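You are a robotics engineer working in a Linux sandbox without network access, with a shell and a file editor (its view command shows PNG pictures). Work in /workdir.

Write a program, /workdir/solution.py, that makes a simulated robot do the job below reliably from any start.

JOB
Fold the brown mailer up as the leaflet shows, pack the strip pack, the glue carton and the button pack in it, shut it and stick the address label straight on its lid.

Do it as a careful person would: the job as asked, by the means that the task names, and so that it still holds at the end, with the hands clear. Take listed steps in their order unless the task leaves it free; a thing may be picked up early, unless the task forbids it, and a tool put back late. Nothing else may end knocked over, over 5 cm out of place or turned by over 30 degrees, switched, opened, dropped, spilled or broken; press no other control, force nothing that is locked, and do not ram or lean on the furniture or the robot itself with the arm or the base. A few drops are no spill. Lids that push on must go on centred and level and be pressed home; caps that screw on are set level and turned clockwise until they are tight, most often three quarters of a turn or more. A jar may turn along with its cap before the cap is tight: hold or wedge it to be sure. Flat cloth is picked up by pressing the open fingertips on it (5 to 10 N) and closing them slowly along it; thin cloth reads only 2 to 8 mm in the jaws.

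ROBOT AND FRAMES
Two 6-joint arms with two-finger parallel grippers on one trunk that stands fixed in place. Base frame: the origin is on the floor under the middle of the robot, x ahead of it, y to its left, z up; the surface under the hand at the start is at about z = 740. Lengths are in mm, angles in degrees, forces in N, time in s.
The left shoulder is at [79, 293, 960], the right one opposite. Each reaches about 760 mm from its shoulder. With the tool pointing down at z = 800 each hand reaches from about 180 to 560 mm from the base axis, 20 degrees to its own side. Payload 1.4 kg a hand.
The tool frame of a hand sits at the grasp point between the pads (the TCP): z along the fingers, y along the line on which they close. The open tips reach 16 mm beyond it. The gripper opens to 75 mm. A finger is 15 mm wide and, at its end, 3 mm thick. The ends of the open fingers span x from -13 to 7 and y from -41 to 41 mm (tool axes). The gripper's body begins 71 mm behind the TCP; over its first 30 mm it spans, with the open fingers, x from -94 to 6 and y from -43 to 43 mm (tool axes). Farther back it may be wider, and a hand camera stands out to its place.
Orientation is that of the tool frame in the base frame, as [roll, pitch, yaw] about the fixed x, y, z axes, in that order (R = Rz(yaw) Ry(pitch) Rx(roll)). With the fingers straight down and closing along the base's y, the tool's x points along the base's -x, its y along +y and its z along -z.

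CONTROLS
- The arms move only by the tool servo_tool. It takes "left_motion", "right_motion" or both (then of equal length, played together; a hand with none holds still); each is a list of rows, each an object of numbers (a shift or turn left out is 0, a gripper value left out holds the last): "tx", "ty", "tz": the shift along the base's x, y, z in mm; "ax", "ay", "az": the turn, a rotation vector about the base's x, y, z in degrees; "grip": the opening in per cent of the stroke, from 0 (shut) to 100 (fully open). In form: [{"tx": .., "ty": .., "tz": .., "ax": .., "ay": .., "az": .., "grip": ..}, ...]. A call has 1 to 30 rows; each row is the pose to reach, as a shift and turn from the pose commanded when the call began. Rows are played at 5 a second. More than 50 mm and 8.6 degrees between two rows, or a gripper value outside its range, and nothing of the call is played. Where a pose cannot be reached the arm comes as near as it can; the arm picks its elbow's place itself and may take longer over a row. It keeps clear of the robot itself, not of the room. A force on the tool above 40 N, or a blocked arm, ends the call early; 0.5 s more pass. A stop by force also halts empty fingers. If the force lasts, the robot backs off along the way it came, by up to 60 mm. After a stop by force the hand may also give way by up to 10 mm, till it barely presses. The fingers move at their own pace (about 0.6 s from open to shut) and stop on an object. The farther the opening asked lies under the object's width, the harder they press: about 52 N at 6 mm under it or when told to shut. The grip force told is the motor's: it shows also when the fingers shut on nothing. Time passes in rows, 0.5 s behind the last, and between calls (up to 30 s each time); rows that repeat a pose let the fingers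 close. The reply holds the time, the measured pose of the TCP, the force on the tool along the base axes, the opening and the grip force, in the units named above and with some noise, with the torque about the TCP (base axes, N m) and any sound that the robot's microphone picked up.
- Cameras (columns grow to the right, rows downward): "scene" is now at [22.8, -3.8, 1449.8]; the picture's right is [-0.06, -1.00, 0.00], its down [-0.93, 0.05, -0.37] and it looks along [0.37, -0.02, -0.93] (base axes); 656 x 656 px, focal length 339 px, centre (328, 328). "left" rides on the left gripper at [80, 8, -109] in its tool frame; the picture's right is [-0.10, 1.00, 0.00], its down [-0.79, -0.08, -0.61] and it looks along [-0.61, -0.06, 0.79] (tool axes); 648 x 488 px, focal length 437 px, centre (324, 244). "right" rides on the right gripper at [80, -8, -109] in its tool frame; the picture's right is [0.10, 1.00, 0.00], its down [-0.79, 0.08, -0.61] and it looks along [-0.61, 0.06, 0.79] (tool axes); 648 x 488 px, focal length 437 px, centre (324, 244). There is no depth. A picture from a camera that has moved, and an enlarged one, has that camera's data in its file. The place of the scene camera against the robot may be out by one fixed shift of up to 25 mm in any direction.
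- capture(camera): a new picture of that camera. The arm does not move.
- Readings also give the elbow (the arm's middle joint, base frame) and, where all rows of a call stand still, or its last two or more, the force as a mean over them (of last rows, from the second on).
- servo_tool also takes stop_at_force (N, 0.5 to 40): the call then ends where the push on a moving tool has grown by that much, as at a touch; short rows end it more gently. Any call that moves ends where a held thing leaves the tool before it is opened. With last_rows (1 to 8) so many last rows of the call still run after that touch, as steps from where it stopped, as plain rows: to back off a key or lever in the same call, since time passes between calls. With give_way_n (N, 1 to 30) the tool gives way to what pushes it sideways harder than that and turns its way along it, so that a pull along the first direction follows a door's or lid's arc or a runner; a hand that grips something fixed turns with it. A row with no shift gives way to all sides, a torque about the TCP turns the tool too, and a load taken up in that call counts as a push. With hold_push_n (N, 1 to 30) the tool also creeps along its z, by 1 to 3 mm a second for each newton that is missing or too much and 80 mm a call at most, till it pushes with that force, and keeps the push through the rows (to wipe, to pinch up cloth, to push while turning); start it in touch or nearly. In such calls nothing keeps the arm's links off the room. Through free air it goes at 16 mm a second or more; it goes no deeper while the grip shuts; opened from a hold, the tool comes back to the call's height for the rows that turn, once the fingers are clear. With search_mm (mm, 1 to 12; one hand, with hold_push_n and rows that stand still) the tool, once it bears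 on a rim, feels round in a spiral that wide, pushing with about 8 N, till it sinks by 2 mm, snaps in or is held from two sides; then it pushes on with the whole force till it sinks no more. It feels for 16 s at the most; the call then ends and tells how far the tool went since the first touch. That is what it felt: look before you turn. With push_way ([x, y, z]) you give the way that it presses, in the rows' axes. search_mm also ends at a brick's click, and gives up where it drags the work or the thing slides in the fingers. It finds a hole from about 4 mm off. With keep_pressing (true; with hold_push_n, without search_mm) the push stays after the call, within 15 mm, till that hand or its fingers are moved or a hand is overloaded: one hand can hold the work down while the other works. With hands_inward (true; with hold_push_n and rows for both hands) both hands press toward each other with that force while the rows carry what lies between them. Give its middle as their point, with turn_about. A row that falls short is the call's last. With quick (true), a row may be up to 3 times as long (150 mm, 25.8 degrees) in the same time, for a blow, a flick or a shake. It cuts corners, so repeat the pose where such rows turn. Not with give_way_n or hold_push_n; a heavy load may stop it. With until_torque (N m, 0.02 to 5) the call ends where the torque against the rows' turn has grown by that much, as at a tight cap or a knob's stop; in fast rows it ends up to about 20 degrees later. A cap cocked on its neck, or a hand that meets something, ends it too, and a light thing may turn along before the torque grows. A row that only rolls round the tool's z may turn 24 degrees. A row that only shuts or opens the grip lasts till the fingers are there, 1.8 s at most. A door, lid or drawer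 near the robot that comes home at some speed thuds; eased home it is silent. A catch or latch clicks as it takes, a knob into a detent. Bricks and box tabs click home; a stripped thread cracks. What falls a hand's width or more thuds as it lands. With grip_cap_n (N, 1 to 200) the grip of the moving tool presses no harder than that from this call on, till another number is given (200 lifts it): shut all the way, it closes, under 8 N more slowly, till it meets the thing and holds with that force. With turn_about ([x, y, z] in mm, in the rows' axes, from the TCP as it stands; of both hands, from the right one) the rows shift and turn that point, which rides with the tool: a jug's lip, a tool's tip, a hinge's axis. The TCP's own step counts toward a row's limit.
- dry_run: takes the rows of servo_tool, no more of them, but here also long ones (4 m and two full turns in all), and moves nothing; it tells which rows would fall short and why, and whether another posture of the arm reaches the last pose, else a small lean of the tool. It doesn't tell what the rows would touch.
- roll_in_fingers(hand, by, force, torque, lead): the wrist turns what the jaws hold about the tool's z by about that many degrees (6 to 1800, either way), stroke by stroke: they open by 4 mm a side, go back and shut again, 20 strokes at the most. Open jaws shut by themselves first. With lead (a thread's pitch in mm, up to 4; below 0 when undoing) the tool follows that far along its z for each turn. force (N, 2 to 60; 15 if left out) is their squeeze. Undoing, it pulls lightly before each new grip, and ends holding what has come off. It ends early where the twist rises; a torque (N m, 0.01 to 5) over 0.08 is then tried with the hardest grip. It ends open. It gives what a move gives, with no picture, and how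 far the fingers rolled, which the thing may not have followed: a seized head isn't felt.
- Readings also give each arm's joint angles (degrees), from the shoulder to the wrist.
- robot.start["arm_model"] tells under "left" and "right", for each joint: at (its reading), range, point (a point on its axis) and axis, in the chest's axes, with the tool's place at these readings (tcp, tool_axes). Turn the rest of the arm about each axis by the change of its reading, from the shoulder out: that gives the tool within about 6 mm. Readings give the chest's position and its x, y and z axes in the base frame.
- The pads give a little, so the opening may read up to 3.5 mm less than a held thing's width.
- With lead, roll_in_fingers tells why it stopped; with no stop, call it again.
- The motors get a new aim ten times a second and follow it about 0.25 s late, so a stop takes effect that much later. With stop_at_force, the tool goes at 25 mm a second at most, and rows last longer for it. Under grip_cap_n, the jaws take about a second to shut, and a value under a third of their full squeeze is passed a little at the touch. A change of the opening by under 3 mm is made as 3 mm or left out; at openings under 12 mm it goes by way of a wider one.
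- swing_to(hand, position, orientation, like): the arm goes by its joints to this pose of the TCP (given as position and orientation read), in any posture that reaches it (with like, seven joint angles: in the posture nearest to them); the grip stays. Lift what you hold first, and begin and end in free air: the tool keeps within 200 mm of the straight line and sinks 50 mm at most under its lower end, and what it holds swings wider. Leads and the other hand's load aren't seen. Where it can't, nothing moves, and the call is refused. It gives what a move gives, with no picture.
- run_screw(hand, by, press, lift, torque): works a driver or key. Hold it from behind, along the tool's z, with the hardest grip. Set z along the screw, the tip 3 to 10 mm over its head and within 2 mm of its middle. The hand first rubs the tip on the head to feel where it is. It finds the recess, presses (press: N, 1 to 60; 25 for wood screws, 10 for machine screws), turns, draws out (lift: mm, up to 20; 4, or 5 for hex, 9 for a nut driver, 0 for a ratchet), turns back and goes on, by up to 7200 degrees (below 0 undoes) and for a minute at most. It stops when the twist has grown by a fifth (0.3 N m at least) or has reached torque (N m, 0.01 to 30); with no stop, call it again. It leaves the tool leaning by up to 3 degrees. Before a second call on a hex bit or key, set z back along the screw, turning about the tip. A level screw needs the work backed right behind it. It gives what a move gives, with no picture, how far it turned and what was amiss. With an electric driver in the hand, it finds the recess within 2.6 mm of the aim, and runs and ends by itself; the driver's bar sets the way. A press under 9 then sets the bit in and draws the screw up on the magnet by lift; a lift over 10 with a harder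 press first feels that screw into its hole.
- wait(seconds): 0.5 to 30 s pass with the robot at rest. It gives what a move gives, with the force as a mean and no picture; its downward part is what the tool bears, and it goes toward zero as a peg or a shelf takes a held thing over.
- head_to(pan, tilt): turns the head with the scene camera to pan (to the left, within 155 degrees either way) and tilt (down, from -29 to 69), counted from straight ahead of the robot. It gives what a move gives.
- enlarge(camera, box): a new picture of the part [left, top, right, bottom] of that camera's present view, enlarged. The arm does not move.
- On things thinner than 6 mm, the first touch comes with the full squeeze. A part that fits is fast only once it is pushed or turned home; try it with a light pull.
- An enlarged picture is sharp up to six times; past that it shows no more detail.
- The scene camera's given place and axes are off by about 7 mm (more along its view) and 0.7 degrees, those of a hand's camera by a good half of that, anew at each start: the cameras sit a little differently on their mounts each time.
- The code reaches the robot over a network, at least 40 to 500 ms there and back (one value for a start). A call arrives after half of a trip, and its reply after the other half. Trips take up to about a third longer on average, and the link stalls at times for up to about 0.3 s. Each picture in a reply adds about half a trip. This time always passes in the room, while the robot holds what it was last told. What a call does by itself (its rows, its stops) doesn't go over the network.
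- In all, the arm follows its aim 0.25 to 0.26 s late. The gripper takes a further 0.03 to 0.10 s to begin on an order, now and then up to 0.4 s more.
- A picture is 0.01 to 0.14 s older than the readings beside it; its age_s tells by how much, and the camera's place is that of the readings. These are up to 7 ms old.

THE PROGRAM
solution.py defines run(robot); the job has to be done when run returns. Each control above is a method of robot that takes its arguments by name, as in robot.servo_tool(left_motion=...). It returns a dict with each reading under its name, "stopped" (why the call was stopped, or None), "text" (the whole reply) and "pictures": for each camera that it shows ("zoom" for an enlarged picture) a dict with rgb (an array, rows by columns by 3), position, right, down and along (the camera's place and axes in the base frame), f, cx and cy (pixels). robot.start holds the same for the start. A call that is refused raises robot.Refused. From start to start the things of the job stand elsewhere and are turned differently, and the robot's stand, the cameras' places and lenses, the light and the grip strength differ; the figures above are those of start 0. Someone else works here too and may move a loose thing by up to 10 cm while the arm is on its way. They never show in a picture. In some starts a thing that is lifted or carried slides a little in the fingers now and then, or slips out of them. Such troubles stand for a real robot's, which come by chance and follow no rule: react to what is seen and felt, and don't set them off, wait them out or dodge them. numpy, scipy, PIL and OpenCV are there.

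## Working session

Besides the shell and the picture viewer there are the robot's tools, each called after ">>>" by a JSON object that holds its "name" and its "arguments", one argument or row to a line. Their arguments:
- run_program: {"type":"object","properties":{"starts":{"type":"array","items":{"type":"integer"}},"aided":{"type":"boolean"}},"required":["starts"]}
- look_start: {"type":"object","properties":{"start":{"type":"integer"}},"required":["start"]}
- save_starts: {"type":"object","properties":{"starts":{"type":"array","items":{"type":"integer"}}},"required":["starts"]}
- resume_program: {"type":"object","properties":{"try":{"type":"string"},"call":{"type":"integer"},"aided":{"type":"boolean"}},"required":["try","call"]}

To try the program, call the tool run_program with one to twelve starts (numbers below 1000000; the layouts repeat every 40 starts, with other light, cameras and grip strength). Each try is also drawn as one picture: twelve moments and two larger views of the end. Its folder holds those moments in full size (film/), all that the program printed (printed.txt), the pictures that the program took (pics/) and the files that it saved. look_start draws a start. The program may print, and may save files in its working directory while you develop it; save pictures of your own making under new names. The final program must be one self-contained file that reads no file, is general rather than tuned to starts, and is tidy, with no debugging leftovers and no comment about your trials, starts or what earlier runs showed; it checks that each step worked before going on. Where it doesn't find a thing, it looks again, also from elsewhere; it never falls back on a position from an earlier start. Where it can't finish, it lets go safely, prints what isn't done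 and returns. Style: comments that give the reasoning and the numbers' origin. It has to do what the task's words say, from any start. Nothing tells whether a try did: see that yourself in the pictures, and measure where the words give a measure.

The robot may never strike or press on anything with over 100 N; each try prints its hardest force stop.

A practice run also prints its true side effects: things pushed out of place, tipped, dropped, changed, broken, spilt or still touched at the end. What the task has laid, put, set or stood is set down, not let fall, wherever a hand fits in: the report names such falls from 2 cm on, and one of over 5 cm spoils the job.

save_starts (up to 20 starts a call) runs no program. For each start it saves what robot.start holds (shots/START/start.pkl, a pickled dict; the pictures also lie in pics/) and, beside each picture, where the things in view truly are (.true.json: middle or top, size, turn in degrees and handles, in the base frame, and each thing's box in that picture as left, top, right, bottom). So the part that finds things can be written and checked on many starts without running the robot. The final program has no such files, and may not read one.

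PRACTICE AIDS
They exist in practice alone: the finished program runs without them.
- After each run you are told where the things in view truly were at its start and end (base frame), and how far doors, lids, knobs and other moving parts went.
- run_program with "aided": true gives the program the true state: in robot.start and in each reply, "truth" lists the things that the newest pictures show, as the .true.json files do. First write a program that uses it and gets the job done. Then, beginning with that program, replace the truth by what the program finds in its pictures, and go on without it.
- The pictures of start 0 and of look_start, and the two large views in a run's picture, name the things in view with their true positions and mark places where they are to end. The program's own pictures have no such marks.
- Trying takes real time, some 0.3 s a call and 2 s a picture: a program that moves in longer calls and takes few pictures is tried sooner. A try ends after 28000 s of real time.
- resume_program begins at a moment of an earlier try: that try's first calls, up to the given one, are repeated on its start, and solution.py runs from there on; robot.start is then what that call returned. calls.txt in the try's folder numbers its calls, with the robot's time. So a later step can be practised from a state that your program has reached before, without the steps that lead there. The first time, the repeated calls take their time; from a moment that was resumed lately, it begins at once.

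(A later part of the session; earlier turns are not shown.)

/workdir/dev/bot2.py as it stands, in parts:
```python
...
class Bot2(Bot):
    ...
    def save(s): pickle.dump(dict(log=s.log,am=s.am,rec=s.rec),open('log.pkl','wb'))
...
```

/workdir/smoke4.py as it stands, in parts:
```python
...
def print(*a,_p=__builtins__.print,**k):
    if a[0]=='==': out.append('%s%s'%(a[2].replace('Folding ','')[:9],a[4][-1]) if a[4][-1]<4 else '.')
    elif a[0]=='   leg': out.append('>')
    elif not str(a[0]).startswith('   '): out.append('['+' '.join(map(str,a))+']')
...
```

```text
truly, parts that move: brown mailer right outer wall turns from 90 (shut) to 0 (open) degrees: 0 at the start, -3.7 to 90.4 on the way, 89.6 at the end; brown mailer right front ear turns from 90 (shut) to 0 (open) degrees: -0 at the start, -1.2 to 170.5 on the way, 89.6 at the end; brown mailer right wall top turns from 90 (shut) to 0 (open) degrees: 0 at the start, -1.1 to 99.5 on the way, 88.9 at the end; brown mailer front wall turns from 90 (shut) to 0 (open) degrees: 0 at the start, 0 to 124.1 on the way, 89.4 at the end; brown mailer right inner wall turns from 90 (shut) to 0 (open) degrees: 0 at the start, -0.8 to 99.6 on the way, 90.5 at the end; brown mailer right back ear turns from 90 (shut) to 0 (open) degrees: 0 at the start, -8.5 to 157.2 on the way, 89.6 at the end; brown mailer back wall turns from 90 (shut) to 0 (open) degrees: -0 at the start, -0 to 144.9 on the way, 90.6 at the end; brown mailer right lid wing turns from 90 (shut) to 0 (open) degrees: 0 at the start, 0 to 172 on the way, 102.9 at the end
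The mailer is folded, packed, shut and labelled.

start 1010: the program ran to its end; ended at 1993 s after 804 calls; force stops 0; side effects: none; picture: runs/112_start1010/film.png
truly, at the start (base frame, mm): brown mailer middle [304.0, -31.0, 741.0], turned -120.0 degrees; strip pack middle [358.0, 313.0, 757.0], turned 119.0 degrees; brown mailer inside top [308.0, -33.0, 743.0], turned -120.0 degrees; glue carton middle [424.0, 349.0, 757.0], turned 119.0 degrees; button pack middle [490.0, 385.0, 757.0], turned 119.0 degrees; address label middle [395.0, -405.0, 815.0], turned -77.0 degrees; brown mailer front wall middle [216.0, 21.0, 741.0], turned to 0.0 degrees (shut 90.0, open 0.0); brown mailer right outer wall middle [231.0, -156.0, 741.0], turned to 0.0 degrees (shut 90.0, open 0.0); brown mailer back wall middle [394.0, -83.0, 741.0], turned to -0.0 degrees (shut 90.0, open 0.0); brown mailer left front ear middle [284.0, 137.0, 741.0], turned to -0.0 degrees (shut 90.0, open 0.0); brown mailer left inner wall middle [417.0, 163.0, 741.0], turned to 0.0 degrees (shut 90.0, open 0.0); order picking board middle [424.0, 349.0, 744.0], turned 119.0 degrees; brown mailer right wall top middle [211.0, -191.0, 741.0], turned to 0.0 degrees (shut 90.0, open 0.0); brown mailer right back ear middle [324.0, -199.0, 741.0], turned to 0.0 degrees (shut 90.0, open 0.0); brown mailer left wall top middle [397.0, 129.0, 741.0], turned to 0.0 degrees (shut 90.0, open 0.0); brown mailer left outer wall middle [377.0, 94.0, 741.0], turned to 0.0 degrees (shut 90.0, open 0.0)
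truly, at the end (base frame, mm): brown mailer middle [427.0, -26.0, 741.0], turned -70.0 degrees; button pack middle [429.0, -80.0, 751.0], turned -159.0 degrees; address label middle [426.0, -41.0, 814.0], turned -69.0 degrees; label feeder middle [427.0, -397.0, 777.0], turned -77.0 degrees; order picking board middle [426.0, 349.0, 744.0], turned 119.0 degrees; brown mailer right front ear middle [430.0, -137.0, 777.0], turned to 89.6 degrees (shut 90.0, open 0.0); brown mailer right wall top middle [464.0, -124.0, 814.0], turned to 93.1 degrees (shut 90.0, open 0.0); brown mailer right outer wall middle [465.0, -127.0, 778.0], turned to 89.6 degrees (shut 90.0, open 0.0); brown mailer right inner wall middle [463.0, -121.0, 778.0], turned to 86.4 degrees (shut 90.0, open 0.0); brown mailer right lid wing middle [461.0, -112.0, 785.0], turned to 99.9 degrees (shut 90.0, open 0.0); brown mailer left wall top middle [391.0, 73.0, 815.0], turned to 88.5 degrees (shut 90.0, open 0.0); brown mailer left outer wall middle [390.0, 76.0, 778.0], turned to 89.6 degrees (shut 90.0, open 0.0); brown mailer left inner wall middle [392.0, 69.0, 779.0], turned to 91.0 degrees (shut 90.0, open 0.0); brown mailer left front ear middle [356.0, 60.0, 777.0], turned to 89.6 degrees (shut 90.0, open 0.0); brown mailer left lid wing middle [396.0, 61.0, 785.0], turned to 99.9 degrees (shut 90.0, open 0.0); brown mailer front wall middle [365.0, -49.0, 778.0], turned to 89.4 degrees (shut 90.0, open 0.0)
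truly, parts that move: brown mailer front wall turns from 90 (shut) to 0 (open) degrees: 0 at the start, 0 to 129.1 on the way, 89.4 at the end; brown mailer right outer wall turns from 90 (shut) to 0 (open) degrees: 0 at the start, -0.9 to 90.3 on the way, 89.6 at the end; brown mailer back wall turns from 90 (shut) to 0 (open) degrees: -0 at the start, -0 to 145.8 on the way, 90.6 at the end; brown mailer left front ear turns from 90 (shut) to 0 (open) degrees: -0 at the start, -0 to 165 on the way, 89.6 at the end; brown mailer left inner wall turns from 90 (shut) to 0 (open) degrees: 0 at the start, -0.9 to 109.9 on the way, 91 at the end; brown mailer right wall top turns from 90 (shut) to 0 (open) degrees: 0 at the start, -0.3 to 99.9 on the way, 93.1 at the end; brown mailer right back ear turns from 90 (shut) to 0 (open) degrees: 0 at the start, -9.9 to 157.3 on the way, 89.6 at the end; brown mailer left wall top turns from 90 (shut) to 0 (open) degrees: 0 at the start, -1.2 to 95.3 on the way, 88.5 at the end
The mailer is folded, packed, shut and labelled.

start 1012: the program ran to its end; ended at 2055 s after 789 calls; force stops 0; side effects: none; picture: runs/112_start1012/film.png
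truly, at the start (base frame, mm): brown mailer middle [317.0, 111.0, 741.0], turned -77.0 degrees; strip pack middle [493.0, 482.0, 757.0], turned 109.0 degrees; brown mailer inside top [321.0, 112.0, 743.0], turned -77.0 degrees; glue carton middle [564.0, 506.0, 757.0], turned 109.0 degrees; button pack middle [635.0, 530.0, 757.0], turned 109.0 degrees; address label middle [418.0, -248.0, 815.0], turned -72.0 degrees; brown mailer front wall middle [217.0, 88.0, 741.0], turned to 0.0 degrees (shut 90.0, open 0.0); brown mailer right front ear middle [249.0, -44.0, 741.0], turned to -0.0 degrees (shut 90.0, open 0.0); brown mailer right outer wall middle [350.0, -30.0, 741.0], turned to 0.0 degrees (shut 90.0, open 0.0); brown mailer right wall top middle [359.0, -69.0, 741.0], turned to 0.0 degrees (shut 90.0, open 0.0); brown mailer left inner wall middle [266.0, 329.0, 741.0], turned to 0.0 degrees (shut 90.0, open 0.0); brown mailer left wall top middle [275.0, 291.0, 741.0], turned to 0.0 degrees (shut 90.0, open 0.0); brown mailer left outer wall middle [284.0, 252.0, 741.0], turned to 0.0 degrees (shut 90.0, open 0.0); brown mailer back wall middle [418.0, 134.0, 741.0], turned to -0.0 degrees (shut 90.0, open 0.0); brown mailer right inner wall middle [368.0, -107.0, 741.0], turned to 0.0 degrees (shut 90.0, open 0.0); brown mailer left front ear middle [188.0, 219.0, 741.0], turned to -0.0 degrees (shut 90.0, open 0.0)
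truly, at the end (base frame, mm): brown mailer middle [421.0, 14.0, 741.0], turned -68.0 degrees; button pack middle [414.0, -44.0, 751.0], turned 110.0 degrees; address label middle [421.0, -4.0, 814.0], turned -68.0 degrees; label feeder middle [449.0, -238.0, 777.0], turned -72.0 degrees; brown mailer left wall top middle [382.0, 112.0, 815.0], turned to 86.8 degrees (shut 90.0, open 0.0); brown mailer left outer wall middle [381.0, 115.0, 778.0], turned to 89.6 degrees (shut 90.0, open 0.0); brown mailer left inner wall middle [384.0, 108.0, 779.0], turned to 92.6 degrees (shut 90.0, open 0.0); order picking board middle [566.0, 507.0, 744.0], turned 109.0 degrees; brown mailer left front ear middle [348.0, 98.0, 777.0], turned to 89.6 degrees (shut 90.0, open 0.0); brown mailer left lid wing middle [393.0, 88.0, 791.0], turned to 128.4 degrees (shut 90.0, open 0.0); brown mailer right front ear middle [427.0, -97.0, 777.0], turned to 89.6 degrees (shut 90.0, open 0.0); brown mailer right wall top middle [461.0, -84.0, 814.0], turned to 92.3 degrees (shut 90.0, open 0.0); brown mailer right outer wall middle [462.0, -87.0, 778.0], turned to 89.6 degrees (shut 90.0, open 0.0); brown mailer right inner wall middle [459.0, -80.0, 778.0], turned to 87.1 degrees (shut 90.0, open 0.0); brown mailer right lid wing middle [457.0, -71.0, 785.0], turned to 99.9 degrees (shut 90.0, open 0.0); brown mailer lid middle [422.0, 14.0, 812.0], turned to 91.5 degrees (shut 90.0, open 0.0)
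truly, parts that move: brown mailer front wall turns from 90 (shut) to 0 (open) degrees: 0 at the start, 0 to 118 on the way, 89.4 at the end; brown mailer right front ear turns from 90 (shut) to 0 (open) degrees: -0 at the start, -0.8 to 160.8 on the way, 89.6 at the end; brown mailer right outer wall turns from 90 (shut) to 0 (open) degrees: 0 at the start, -3.7 to 90.3 on the way, 89.6 at the end; brown mailer right wall top turns from 90 (shut) to 0 (open) degrees: 0 at the start, -1.4 to 99.6 on the way, 92.3 at the end; brown mailer left inner wall turns from 90 (shut) to 0 (open) degrees: 0 at the start, -0.8 to 111.9 on the way, 92.6 at the end; brown mailer left wall top turns from 90 (shut) to 0 (open) degrees: 0 at the start, -1 to 95.1 on the way, 86.8 at the end; brown mailer left outer wall turns from 90 (shut) to 0 (open) degrees: 0 at the start, -1.3 to 90.4 on the way, 89.6 at the end; brown mailer back wall turns from 90 (shut) to 0 (open) degrees: -0 at the start, -0 to 145.1 on the way, 90.6 at the end
Shutting the lid: the hands cannot reach the mailer to slide it
Shutting the lid: the lid does not come down
The mailer is folded, packed, shut and labelled.

start 1014: the program ran to its end; ended at 1882 s after 777 calls; force stops 1, the hardest at 40 N; side effects: ml label is still touched; picture: runs/112_start1014/film.png
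truly, at the start (base frame, mm): brown mailer middle [325.0, 203.0, 741.0], turned -109.0 degrees; strip pack middle [580.0, 605.0, 757.0], turned -29.0 degrees; brown mailer inside top [329.0, 202.0, 743.0], turned -109.0 degrees; glue carton middle [544.0, 539.0, 757.0], turned -29.0 degrees; button pack middle [508.0, 473.0, 757.0], turned -29.0 degrees; address label middle [408.0, -237.0, 815.0], turned -98.0 degrees; brown mailer right wall top middle [264.0, 29.0, 741.0], turned to 0.0 degrees (shut 90.0, open 0.0); brown mailer right outer wall middle [277.0, 66.0, 741.0], turned to 0.0 degrees (shut 90.0, open 0.0); brown mailer right inner wall middle [251.0, -9.0, 741.0], turned to 0.0 degrees (shut 90.0, open 0.0); brown mailer right back ear middle [377.0, 42.0, 741.0], turned to 0.0 degrees (shut 90.0, open 0.0); brown mailer right front ear middle [185.0, 109.0, 741.0], turned to -0.0 degrees (shut 90.0, open 0.0); brown mailer back wall middle [423.0, 169.0, 741.0], turned to -0.0 degrees (shut 90.0, open 0.0); brown mailer right lid wing middle [478.0, 17.0, 741.0], turned to 0.0 degrees (shut 90.0, open 0.0); brown mailer front wall middle [228.0, 237.0, 741.0], turned to 0.0 degrees (shut 90.0, open 0.0); brown mailer left front ear middle [274.0, 364.0, 741.0], turned to -0.0 degrees (shut 90.0, open 0.0); brown mailer lid middle [518.0, 135.0, 741.0], turned to 0.0 degrees (shut 90.0, open 0.0)
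truly, at the end (base frame, mm): brown mailer middle [419.0, 55.0, 741.0], turned -63.0 degrees; button pack middle [421.0, 2.0, 751.0], turned 28.0 degrees; address label middle [322.0, -402.0, 895.0], turned 74.0 degrees; label feeder middle [441.0, -242.0, 777.0], turned -98.0 degrees; brown mailer left wall top middle [370.0, 149.0, 815.0], turned to 86.6 degrees (shut 90.0, open 0.0); brown mailer left outer wall middle [369.0, 152.0, 778.0], turned to 89.6 degrees (shut 90.0, open 0.0); brown mailer left inner wall middle [372.0, 146.0, 779.0], turned to 92.8 degrees (shut 90.0, open 0.0); brown mailer left lid wing middle [377.0, 137.0, 785.0], turned to 102.4 degrees (shut 90.0, open 0.0); brown mailer left front ear middle [338.0, 132.0, 777.0], turned to 89.6 degrees (shut 90.0, open 0.0); order picking board middle [545.0, 540.0, 744.0], turned -29.0 degrees; brown mailer lid middle [419.0, 56.0, 812.0], turned to 91.0 degrees (shut 90.0, open 0.0); brown mailer back wall middle [477.0, 86.0, 778.0], turned to 91.0 degrees (shut 90.0, open 0.0); brown mailer right front ear middle [434.0, -55.0, 777.0], turned to 89.6 degrees (shut 90.0, open 0.0); brown mailer right wall top middle [467.0, -38.0, 814.0], turned to 90.5 degrees (shut 90.0, open 0.0); brown mailer tuck flap middle [362.0, 26.0, 777.0], turned to 88.6 degrees (shut 90.0, open 0.0); brown mailer front wall middle [359.0, 25.0, 778.0], turned to 89.3 degrees (shut 90.0, open 0.0)
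truly, parts that move: brown mailer right wall top turns from 90 (shut) to 0 (open) degrees: 0 at the start, -0.6 to 99.6 on the way, 90.5 at the end; brown mailer right outer wall turns from 90 (shut) to 0 (open) degrees: 0 at the start, -2.5 to 90.4 on the way, 89.6 at the end; brown mailer right inner wall turns from 90 (shut) to 0 (open) degrees: 0 at the start, -0.3 to 107.1 on the way, 88.9 at the end; brown mailer right back ear turns from 90 (shut) to 0 (open) degrees: 0 at the start, -19.5 to 160.1 on the way, 89.6 at the end; brown mailer right front ear turns from 90 (shut) to 0 (open) degrees: -0 at the start, -1 to 172 on the way, 89.6 at the end; brown mailer back wall turns from 90 (shut) to 0 (open) degrees: -0 at the start, -0 to 144.6 on the way, 91 at the end; brown mailer right lid wing turns from 90 (shut) to 0 (open) degrees: 0 at the start, -13.1 to 172 on the way, 99.5 at the end; brown mailer front wall turns from 90 (shut) to 0 (open) degrees: 0 at the start, 0 to 115.6 on the way, 89.3 at the end
Laying the label on: the right arm cannot reach its work
Laying the label on: the right arm cannot reach its work
Laying the label on: the right arm cannot reach its work
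Laying the label on: the right arm cannot reach its work
Stopped: Laying the label on did not work. Not done: sticking the label on.

start 1016: the program ran to its end; ended at 1986 s after 749 calls; force stops 1, the hardest at 40 N; side effects: none; picture: runs/112_start1016/film.png
truly, at the start (base frame, mm): brown mailer middle [405.0, 161.0, 741.0], turned -102.0 degrees; brown mailer inside top [408.0, 160.0, 743.0], turned -102.0 degrees; glue carton middle [662.0, 498.0, 757.0], turned 5.0 degrees; button pack middle [668.0, 424.0, 757.0], turned 5.0 degrees; address label middle [460.0, -272.0, 815.0], turned -77.0 degrees; brown mailer right front ear middle [277.0, 51.0, 741.0], turned to -0.0 degrees (shut 90.0, open 0.0); brown mailer left front ear middle [334.0, 315.0, 741.0], turned to -0.0 degrees (shut 90.0, open 0.0); brown mailer right wall top middle [366.0, -20.0, 741.0], turned to 0.0 degrees (shut 90.0, open 0.0); brown mailer right outer wall middle [374.0, 19.0, 741.0], turned to 0.0 degrees (shut 90.0, open 0.0); brown mailer right inner wall middle [357.0, -58.0, 741.0], turned to 0.0 degrees (shut 90.0, open 0.0); brown mailer front wall middle [304.0, 183.0, 741.0], turned to 0.0 degrees (shut 90.0, open 0.0); brown mailer left outer wall middle [435.0, 303.0, 741.0], turned to 0.0 degrees (shut 90.0, open 0.0); brown mailer left wall top middle [444.0, 342.0, 741.0], turned to 0.0 degrees (shut 90.0, open 0.0); brown mailer left inner wall middle [452.0, 380.0, 741.0], turned to 0.0 degrees (shut 90.0, open 0.0); brown mailer right back ear middle [475.0, 8.0, 741.0], turned to 0.0 degrees (shut 90.0, open 0.0); brown mailer back wall middle [505.0, 139.0, 741.0], turned to -0.0 degrees (shut 90.0, open 0.0)
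truly, at the end (base frame, mm): brown mailer middle [420.0, 27.0, 741.0], turned -69.0 degrees; button pack middle [414.0, -32.0, 751.0], turned 17.0 degrees; address label middle [422.0, 4.0, 814.0], turned -68.0 degrees; label feeder middle [492.0, -264.0, 777.0], turned -77.0 degrees; brown mailer left wall top middle [382.0, 125.0, 815.0], turned to 87.2 degrees (shut 90.0, open 0.0); brown mailer left outer wall middle [381.0, 128.0, 778.0], turned to 89.6 degrees (shut 90.0, open 0.0); brown mailer left inner wall middle [383.0, 121.0, 779.0], turned to 92.2 degrees (shut 90.0, open 0.0); brown mailer left lid wing middle [387.0, 113.0, 785.0], turned to 100.1 degrees (shut 90.0, open 0.0); brown mailer left front ear middle [348.0, 111.0, 777.0], turned to 89.6 degrees (shut 90.0, open 0.0); brown mailer right front ear middle [424.0, -85.0, 777.0], turned to 89.6 degrees (shut 90.0, open 0.0); brown mailer right wall top middle [458.0, -71.0, 815.0], turned to 90.3 degrees (shut 90.0, open 0.0); brown mailer right outer wall middle [459.0, -74.0, 778.0], turned to 89.6 degrees (shut 90.0, open 0.0); brown mailer right inner wall middle [457.0, -68.0, 778.0], turned to 89.1 degrees (shut 90.0, open 0.0); brown mailer right lid wing middle [454.0, -59.0, 785.0], turned to 100.5 degrees (shut 90.0, open 0.0); brown mailer lid middle [420.0, 27.0, 812.0], turned to 91.3 degrees (shut 90.0, open 0.0); order picking board middle [662.0, 498.0, 744.0], turned 5.0 degrees
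truly, parts that move: brown mailer right front ear turns from 90 (shut) to 0 (open) degrees: -0 at the start, -0.6 to 160.2 on the way, 89.6 at the end; brown mailer left front ear turns from 90 (shut) to 0 (open) degrees: -0 at the start, -0.1 to 159.4 on the way, 89.6 at the end; brown mailer right wall top turns from 90 (shut) to 0 (open) degrees: 0 at the start, -0.4 to 99.7 on the way, 90.3 at the end; brown mailer right outer wall turns from 90 (shut) to 0 (open) degrees: 0 at the start, -2.5 to 90.4 on the way, 89.6 at the end; brown mailer right inner wall turns from 90 (shut) to 0 (open) degrees: 0 at the start, -0.2 to 108.4 on the way, 89.1 at the end; brown mailer front wall turns from 90 (shut) to 0 (open) degrees: 0 at the start, 0 to 122.5 on the way, 89.4 at the end; brown mailer left outer wall turns from 90 (shut) to 0 (open) degrees: 0 at the start, 0 to 90.4 on the way, 89.6 at the end; brown mailer left wall top turns from 90 (shut) to 0 (open) degrees: 0 at the start, -1.3 to 90.2 on the way, 87.2 at the end
Packing the glue carton: an arm was stopped on its way
The mailer is folded, packed, shut and labelled.

start 1018: the program ran to its end; ended at 1991 s after 813 calls; force stops 1, the hardest at 47 N; side effects: none; picture: runs/112_start1018/film.png
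truly, at the start (base frame, mm): brown mailer middle [401.0, 38.0, 741.0], turned -175.0 degrees; strip pack middle [534.0, 301.0, 757.0], turned 118.0 degrees; brown mailer inside top [401.0, 34.0, 743.0], turned -175.0 degrees; glue carton middle [600.0, 336.0, 757.0], turned 118.0 degrees; button pack middle [667.0, 371.0, 757.0], turned 118.0 degrees; brown mailer right back ear middle [274.0, -74.0, 741.0], turned to 0.0 degrees (shut 90.0, open 0.0); brown mailer right outer wall middle [256.0, 26.0, 741.0], turned to -0.0 degrees (shut 90.0, open 0.0); brown mailer right wall top middle [216.0, 23.0, 741.0], turned to 0.0 degrees (shut 90.0, open 0.0); brown mailer right inner wall middle [177.0, 20.0, 741.0], turned to 0.0 degrees (shut 90.0, open 0.0); brown mailer right lid wing middle [293.0, -177.0, 741.0], turned to 0.0 degrees (shut 90.0, open 0.0); brown mailer back wall middle [409.0, -65.0, 741.0], turned to -0.0 degrees (shut 90.0, open 0.0); brown mailer right front ear middle [258.0, 128.0, 741.0], turned to -0.0 degrees (shut 90.0, open 0.0); brown mailer lid middle [417.0, -166.0, 741.0], turned to 0.0 degrees (shut 90.0, open 0.0); brown mailer front wall middle [392.0, 140.0, 741.0], turned to 0.0 degrees (shut 90.0, open 0.0); brown mailer tuck flap middle [425.0, -263.0, 741.0], turned to 0.0 degrees (shut 90.0, open 0.0); brown mailer left back ear middle [544.0, -52.0, 741.0], turned to 0.0 degrees (shut 90.0, open 0.0)
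truly, at the end (base frame, mm): brown mailer middle [415.0, 4.0, 741.0], turned -70.0 degrees; button pack middle [409.0, -51.0, 751.0], turned 110.0 degrees; address label middle [414.0, -13.0, 814.0], turned -70.0 degrees; label feeder middle [465.0, -410.0, 777.0], turned -106.0 degrees; brown mailer left wall top middle [379.0, 103.0, 815.0], turned to 85.7 degrees (shut 90.0, open 0.0); brown mailer left outer wall middle [378.0, 106.0, 778.0], turned to 89.6 degrees (shut 90.0, open 0.0); brown mailer left inner wall middle [381.0, 100.0, 779.0], turned to 93.7 degrees (shut 90.0, open 0.0); order picking board middle [601.0, 336.0, 744.0], turned 118.0 degrees; brown mailer right front ear middle [415.0, -107.0, 777.0], turned to 89.6 degrees (shut 90.0, open 0.0); brown mailer left lid wing middle [384.0, 92.0, 785.0], turned to 98.1 degrees (shut 90.0, open 0.0); brown mailer left front ear middle [345.0, 91.0, 777.0], turned to 89.6 degrees (shut 90.0, open 0.0); brown mailer right wall top middle [450.0, -95.0, 815.0], turned to 88.8 degrees (shut 90.0, open 0.0); brown mailer right outer wall middle [451.0, -98.0, 778.0], turned to 89.6 degrees (shut 90.0, open 0.0); brown mailer right inner wall middle [448.0, -91.0, 779.0], turned to 90.6 degrees (shut 90.0, open 0.0); brown mailer right lid wing middle [447.0, -86.0, 785.0], turned to 92.2 degrees (shut 90.0, open 0.0); brown mailer front wall middle [352.0, -18.0, 778.0], turned to 89.4 degrees (shut 90.0, open 0.0)
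truly, parts that move: brown mailer right back ear turns from 90 (shut) to 0 (open) degrees: 0 at the start, -20.5 to 153 on the way, 89.6 at the end; brown mailer right outer wall turns from 90 (shut) to 0 (open) degrees: -0 at the start, -0.8 to 90.3 on the way, 89.6 at the end; brown mailer right wall top turns from 90 (shut) to 0 (open) degrees: 0 at the start, 0 to 99.5 on the way, 88.8 at the end; brown mailer right inner wall turns from 90 (shut) to 0 (open) degrees: 0 at the start, -0.1 to 109.2 on the way, 90.6 at the end; brown mailer right lid wing turns from 90 (shut) to 0 (open) degrees: 0 at the start, -14.4 to 172 on the way, 92.2 at the end; brown mailer back wall turns from 90 (shut) to 0 (open) degrees: -0 at the start, -0.1 to 145 on the way, 90.8 at the end; brown mailer right front ear turns from 90 (shut) to 0 (open) degrees: -0 at the start, -0 to 162.3 on the way, 89.6 at the end; brown mailer lid turns from 90 (shut) to 0 (open) degrees: 0 at the start, -3.4 to 91.2 on the way, 91.2 at the end
Rolling a side wall: an arm was stopped on its way
The mailer is folded, packed, shut and labelled.

start 1020: the program ran to its end; ended at 2097 s after 809 calls; force stops 1, the hardest at 40 N; side effects: none; picture: runs/112_start1020/film.png
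truly, at the start (base frame, mm): brown mailer middle [341.0, 57.0, 741.0], turned -59.0 degrees; strip pack middle [666.0, 415.0, 757.0], turned -104.0 degrees; brown mailer inside top [344.0, 59.0, 743.0], turned -59.0 degrees; glue carton middle [593.0, 433.0, 757.0], turned -104.0 degrees; button pack middle [520.0, 451.0, 757.0], turned -104.0 degrees; address label middle [405.0, -285.0, 815.0], turned -85.0 degrees; brown mailer front wall middle [253.0, 3.0, 741.0], turned to 0.0 degrees (shut 90.0, open 0.0); brown mailer right front ear middle [324.0, -112.0, 741.0], turned to -0.0 degrees (shut 90.0, open 0.0); brown mailer right outer wall middle [416.0, -67.0, 741.0], turned to 0.0 degrees (shut 90.0, open 0.0); brown mailer left front ear middle [184.0, 119.0, 741.0], turned to -0.0 degrees (shut 90.0, open 0.0); brown mailer right wall top middle [437.0, -101.0, 741.0], turned to 0.0 degrees (shut 90.0, open 0.0); brown mailer left outer wall middle [265.0, 180.0, 741.0], turned to 0.0 degrees (shut 90.0, open 0.0); brown mailer back wall middle [429.0, 110.0, 741.0], turned to -0.0 degrees (shut 90.0, open 0.0); brown mailer right inner wall middle [457.0, -135.0, 741.0], turned to 0.0 degrees (shut 90.0, open 0.0); brown mailer right back ear middle [498.0, -6.0, 741.0], turned to 0.0 degrees (shut 90.0, open 0.0); brown mailer left wall top middle [245.0, 214.0, 741.0], turned to 0.0 degrees (shut 90.0, open 0.0)
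truly, at the end (base frame, mm): brown mailer middle [460.0, -6.0, 741.0], turned -70.0 degrees; button pack middle [455.0, -64.0, 751.0], turned -160.0 degrees; address label middle [460.0, -28.0, 814.0], turned -70.0 degrees; label feeder middle [438.0, -282.0, 777.0], turned -85.0 degrees; order picking board middle [593.0, 438.0, 744.0], turned -106.0 degrees; brown mailer left wall top middle [425.0, 93.0, 815.0], turned to 88.0 degrees (shut 90.0, open 0.0); brown mailer right front ear middle [461.0, -118.0, 777.0], turned to 89.6 degrees (shut 90.0, open 0.0); brown mailer left outer wall middle [424.0, 96.0, 778.0], turned to 89.6 degrees (shut 90.0, open 0.0); brown mailer left inner wall middle [426.0, 89.0, 779.0], turned to 91.4 degrees (shut 90.0, open 0.0); brown mailer left front ear middle [390.0, 80.0, 777.0], turned to 89.6 degrees (shut 90.0, open 0.0); brown mailer right wall top middle [496.0, -105.0, 814.0], turned to 93.5 degrees (shut 90.0, open 0.0); brown mailer left lid wing middle [430.0, 81.0, 785.0], turned to 100.1 degrees (shut 90.0, open 0.0); brown mailer right outer wall middle [497.0, -109.0, 778.0], turned to 89.6 degrees (shut 90.0, open 0.0); brown mailer right inner wall middle [494.0, -102.0, 778.0], turned to 85.9 degrees (shut 90.0, open 0.0); brown mailer right lid wing middle [492.0, -93.0, 785.0], turned to 100.2 degrees (shut 90.0, open 0.0); brown mailer front wall middle [397.0, -29.0, 778.0], turned to 89.4 degrees (shut 90.0, open 0.0)
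truly, parts that move: brown mailer front wall turns from 90 (shut) to 0 (open) degrees: 0 at the start, 0 to 120.7 on the way, 89.4 at the end; brown mailer right front ear turns from 90 (shut) to 0 (open) degrees: -0 at the start, -0.4 to 159.1 on the way, 89.6 at the end; brown mailer right outer wall turns from 90 (shut) to 0 (open) degrees: 0 at the start, -1.7 to 90.3 on the way, 89.6 at the end; brown mailer left front ear turns from 90 (shut) to 0 (open) degrees: -0 at the start, -0 to 159 on the way, 89.6 at the end; brown mailer right wall top turns from 90 (shut) to 0 (open) degrees: 0 at the start, 0 to 98.5 on the way, 93.5 at the end; brown mailer left outer wall turns from 90 (shut) to 0 (open) degrees: 0 at the start, 0 to 90.4 on the way, 89.6 at the end; brown mailer back wall turns from 90 (shut) to 0 (open) degrees: -0 at the start, -0 to 145.1 on the way, 90.6 at the end; brown mailer right inner wall turns from 90 (shut) to 0 (open) degrees: 0 at the start, -0.1 to 110.4 on the way, 85.9 at the end
The mailer is folded, packed, shut and labelled.
```

```bash
cd /workdir; ls runs/112_start1014/film | tr '\n' ' '; grep -v servo_tool runs/112_start1014/calls.txt | tail -42 | awk '{printf "%s:%s:%s ", $1,$2,$4}'; echo; tail -2 runs/112_start1014/calls.txt; ls runs/112_start1014/pics | grep png | tail -24 | tr '\n' ' '
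```

```text
00_0s.png 01_70s.png 02_127s.png 03_192s.png 04_277s.png 05_436s.png 06_607s.png 07_883s.png 08_1047s.png 09_1295s.png 10_1522s.png 11_1882s.png 433:1068.4:enlarge 452:1109.5:swing_to 454:1116.3:swing_to 455:1116.4:enlarge 468:1145.7:enlarge 479:1169.2:enlarge 487:1190.4:enlarge 495:1212.0:enlarge 496:1213.4:enlarge 499:1224.9:capture 519:1281.5:enlarge 520:1281.9:enlarge 521:1286.4:enlarge 524:1296.3:capture 543:1342.9:enlarge 544:1343.5:enlarge 545:1352.1:enlarge 548:1362.8:capture 566:1404.8:enlarge 567:1405.4:enlarge 578:1438.4:enlarge 602:1485.4:enlarge 613:1510.9:enlarge 637:1565.3:enlarge 661:1618.7:enlarge 682:1667.4:enlarge 694:1720.1:enlarge 723:1779.2:enlarge 724:1780.7:enlarge 727:1790.3:capture 735:1804.2:enlarge 751:1843.7:enlarge 752:1844.1:enlarge 755:1853.3:capture 760:1865.2:enlarge 761:1865.7:enlarge 764:1869.5:enlarge 765:1870.0:enlarge 768:1874.1:enlarge 769:1874.6:enlarge 772:1878.4:enlarge 773:1878.9:enlarge 
774 1881.2 s servo_tool
775 1882.1 s servo_tool
620_zoom.png 621_zoom.png 632_zoom.png 657_zoom.png 668_zoom.png 693_zoom.png 718_zoom.png 739_zoom.png 752_zoom.png 781_zoom.png 782_zoom.png 785_right.png 794_zoom.png 810_zoom.png 811_zoom.png 814_right.png 819_zoom.png 820_zoom.png 823_zoom.png 824_zoom.png 827_zoom.png 828_zoom.png 831_zoom.png 832_zoom.png 
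```

View /workdir/runs/112_start1014/film.png

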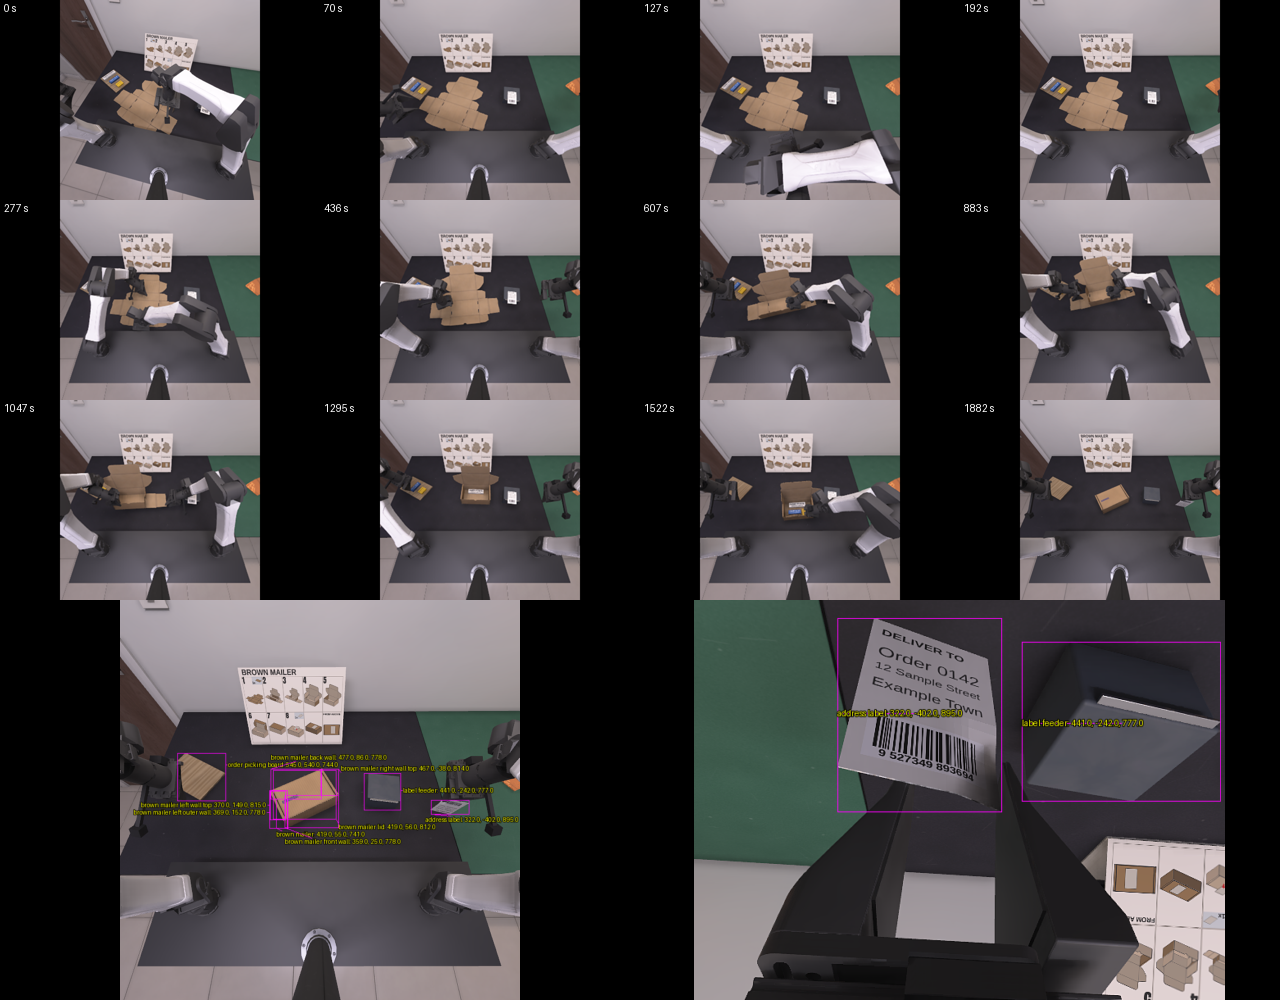

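```bash
cd /workdir && cmp solution.py final_v1.py && echo same && wc -l solution.py && ls runs | tail -15 && ls runs/112_start1000 runs/112_start1000/film
```

```text
same
2443 solution.py
110_start71
111_start45
111_start57
112_start1000
112_start1001
112_start1002
112_start1003
112_start1004
112_start1007
112_start1010
112_start1012
112_start1014
112_start1016
112_start1018
112_start1020
runs/112_start1000:
calls.txt
film
film.png
pics
printed.txt
solution.py

runs/112_start1000/film:
00_0s.png
01_57s.png
02_96s.png
03_173s.png
04_258s.png
05_416s.png
06_601s.png
07_836s.png
08_1044s.png
09_1310s.png
10_1541s.png
11_1807s.png
```

```bash
cd /workdir && python3 -c "
from PIL import Image
im=Image.open('runs/112_start1000/film.png'); print(im.size)
im=Image.open('runs/112_start1000/film/11_1807s.png'); print(im.size)
"; cat runs/112_start1014/printed.txt | tail -30; grep -n "def take_label" -A140 solution.py | head -330
```

```text
(1280, 1000)
(640, 400)
Laying the label on: the right arm cannot reach its work
Laying the label on: the right arm cannot reach its work
Laying the label on: the right arm cannot reach its work
Laying the label on: the right arm cannot reach its work
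Stopped: Laying the label on did not work. Not done: sticking the label on.
1951:    def take_label(self):
1952-        """Pinch the end that hangs over the feeder's edge, and peel the label off upward."""
1953-        def grip(shut=0):
1954-            # The stiff end swings up about the feeder's edge as the jaws close; the hand goes with it.
1955-            return self.label @ tool((-37 + 7 * shut, 0, 11 * shut), lean(0, 45), OUTWARD)
1956-
1957-        for _ in range(4):
1958-            self.travel(RIGHT, raised(backed(grip(), 50), 45), 34)
1959-            self.stay(RIGHT, rows=2)
1960-            seen = self.spot_label(self.picture(RIGHT), FEEDER_TOP, self.label, 120)
1961-            if seen is None:
1962-                self.step_aside(RIGHT)
1963-                self.find_label(self.picture())
1964-                continue
1965-            moved = rows_needed(seen, self.label, 25, 15) > 1
1966-            self.note_label(seen)
1967-            if not moved:
1968-                break
1969-        else:
1970-            raise Failed('the label was not found on its feeder')
1971-        self.line(RIGHT, backed(grip(), 35), 10)
1972-        self.settle(RIGHT)
1973-        self.line(RIGHT, frame((self.pose(RIGHT) - self.actual(RIGHT))[:3, 3]) @ grip(), 6)
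1974-        shares = np.linspace(0, 1, 7)[1:]
1975-        self.follow(RIGHT, [grip(share) for share in shares], 34 * (1 - shares))
1976-        self.squeeze(RIGHT, 200)
1977-        # It hangs on along the fingers.
1978-        self.arms[RIGHT].load = at_height(rectangle(62, 20), TIP + 75)
1979-        self.line(RIGHT, raised(grip(1), 20), 4)
1980-        self.line(RIGHT, raised(grip(1), 100), 12)
1981-
1982-    def lay_label(self):
1983-        """The hanging end touches the lid first and sticks. The held end is lowered about it,
1984-        and the opened fingers are drawn out from under it. The glue clings to them and would drag
1985-        the box along, so the other hand holds it."""
1986-        def at(a):
1987-            radius = 81 + a / 11
1988-            return self.box @ LABEL_PLACE @ tool((43 - radius * cos(a), 0, radius * sin(a)), lean(0, 48), OUTWARD)
1989-
1990-        if not len(self.arms[RIGHT].load):
1991-            self.take_label()
1992-            self.look()
1993-        self.hold(LEFT, 0, 76, lean(34, 16), force=10, height=LID_TOP)
1994-        self.travel(RIGHT, raised(at(55), 45), 0)
1995-        self.line(RIGHT, raised(at(55), 25), 8)
1996-        self.settle(RIGHT)
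1997-        self.line(RIGHT, at(55), 5)
1998-        self.follow(RIGHT, [at(a) for a in span(55, 7, 4)])
1999-        self.stay(RIGHT, gap=12, rows=3)
2000-        self.arms[RIGHT].load = NOTHING
2001-        self.line(RIGHT, frame(self.box[:3, :3] @ (-45, 0, 4)) @ at(7), 4)
2002-        self.line(RIGHT, raised(self.pose(RIGHT), 40))
2003-        self.let_go(LEFT, 50)
2004-
2005-    def shut_and_label(self, *how):
2006-        self.shut(*how)
2007-        self.park(*SIDES)
2008-        self.lay_label()
2009-
2010-    def press_label(self, s, forward):
2011-        """Both fingertips press it on, row by row from the end that stuck first."""
2012-        def at(u, height=0):
2013-            return self.box @ self.stuck @ tool((u, 0, height), lean(0, forward), TO_ROBOT)
2014-
2015-        self.travel(s, at(42, 40), 36)
2016-        for u in span(42, -42, 17):
2017-            self.line(s, at(u, 12), 10)
2018-            self.line(s, at(u, -1), 5)
2019-            self.stay(s, force=[(0, 0, -push) for push in (2, 4, 7, 7)], rows=4)
2020-            self.line(s, at(u, 12), 10)
2021-        self.line(s, at(-42, 60))
2022-        self.pressed = True
2023-
2024-
2025-# ---------------------------------------------------------------- choosing where a step is done
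2026-
2027-def ways(step, *choices):
2028-    """Every way of calling a step with one value from each of the choices."""
2029-    return [partial(lambda values, rig: step(rig, *values), values) for values in product(*choices)]
2030-
2031-
2032-class Rehearsal(Packer):
2033-    """Goes through a step without the robot and notes, in the mailer's frame, where the hands go."""
2034-
2035-    def __init__(self, rig, step):
2036-        self.robot, self.reading = None, rig.reading
2037-        self.arms = {side: copy(arm) for side, arm in rig.arms.items()}
2038-        self.box, self.angles = np.eye(4), dict(rig.angles)
2039-        self.locked, self.stuck, self.inside = rig.locked, rig.stuck, rig.inside
2040-        self.hands = {}     # side: (pose, gap, force)
2041-        self.notes = []     # (side, hands, angles)
2042-        step(self)
2043-
2044-    def pose(self, side):
2045-        return self.hands[side][0]
2046-
2047-    actual = pose
2048-
2049-    def follow(self, side, poses, gap=None, force=(0, 0, 0)):
2050-        gaps, forces = np.broadcast_to(gap, len(poses)), np.broadcast_to(force, (len(poses), 3))
2051-        for pose, width, push in zip(poses, gaps, forces):
2052-            self.hands[side] = (pose, self.hands[side][1] if width is None else width, push)
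2053-            # Poses near to one that is noted add nothing, unless a stroke ends there.
2054-            near = (15, 4) if pose is poses[-1] else (30, 10)
2055-            if all(rows_needed(pose, hands[side][0], *near) > 1 or norm(push - hands[side][2]) > 6
2056-                   or hands.get(-side) is not self.hands.get(-side) for s, hands, _ in self.notes if s == side):
2057-                self.notes.append((side, dict(self.hands), dict(self.angles)))
2058-
2059-    def travel(self, side, goal, gap):
2060-        self.follow(side, [goal], gap)
2061-
2062-    def stay(self, side, gap=None, force=(0, 0, 0), rows=2):
2063-        self.follow(side, [self.pose(side)] * rows, gap, force)
2064-
2065-    def park(self, *sides):
2066-        for side in sides:
2067-            self.hands.pop(side, None)
2068-
2069-    def skip(self, *_, **__):
2070-        pass
2071-
2072-    squeeze = pause = look = expect = pick = take_label = skip
2073-
2074-    def gap(self, side):
2075-        return self.hands[side][1] if side in self.hands else 36
2076-
2077-
2078-class Planner(Packer):
2079-
2080-    jammed = False      # whether the last attempt to slide the mailer has failed
2081-
2082-    def margins(self, note, places):
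2083-        """For each place of the mailer, the millimetres to spare at this moment of a rehearsal."""
2084-        side, hands, angles = note
2085-        margins, true, ordered = {}, {}, {}
2086-        for s, (pose, gap, force) in hands.items():
2087-            arm = self.arms[s]
2088-            q, miss = arm.solve(places @ pose)
2089-            wound = q + arm.wind(q, places[:, :3, :3] @ force)
2090-            true[s], ordered[s] = arm.balls(q, gap), arm.balls(wound, gap, as_read=True)
2091-            if s == side:
```

View /workdir/runs/112_start1000/film.png

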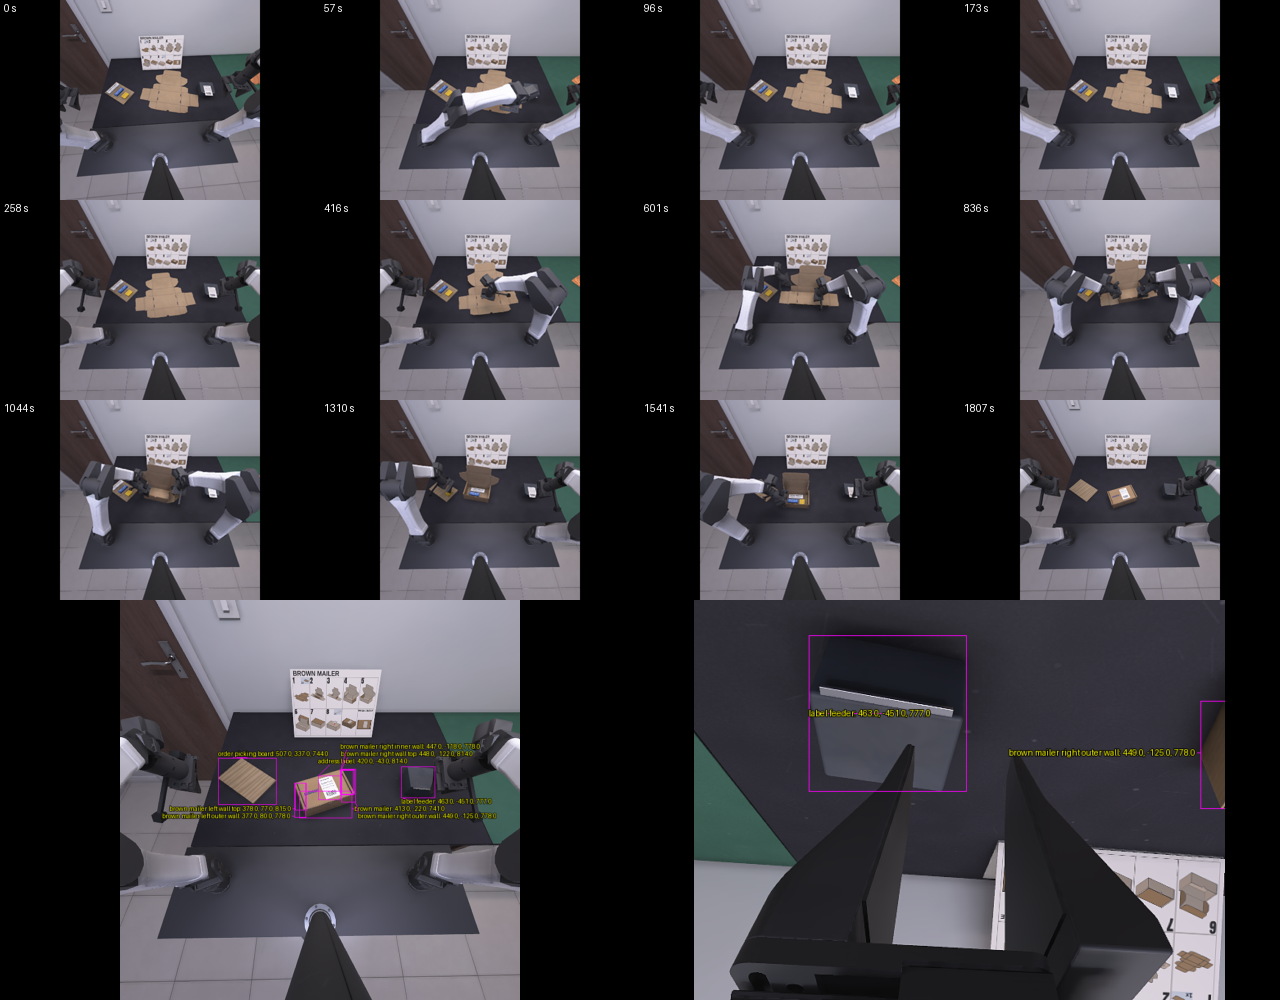

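```bash
cd /workdir && python3 -c "
from PIL import Image, ImageDraw
import glob,os
S=[1000,1001,1002,1003,1004,1007,1010,1012,1014,1016,1018,1020]
sheet=Image.new('RGB',(4*400,3*400))
for i,s in enumerate(S):
    z=sorted(glob.glob(f'runs/112_start{s}/pics/*_zoom.png'),key=lambda p:int(os.path.basename(p).split('_')[0]))
    im=Image.open(z[-1]).convert('RGB'); im.thumbnail((400,400)); 
    d=ImageDraw.Draw(im); d.text((5,5),f'{s} '+os.path.basename(z[-1]),fill=(255,255,0))
    sheet.paste(im,((i%4)*400,(i//4)*400))
sheet.save('ends112.png')
"
```

```text
(no output)
```

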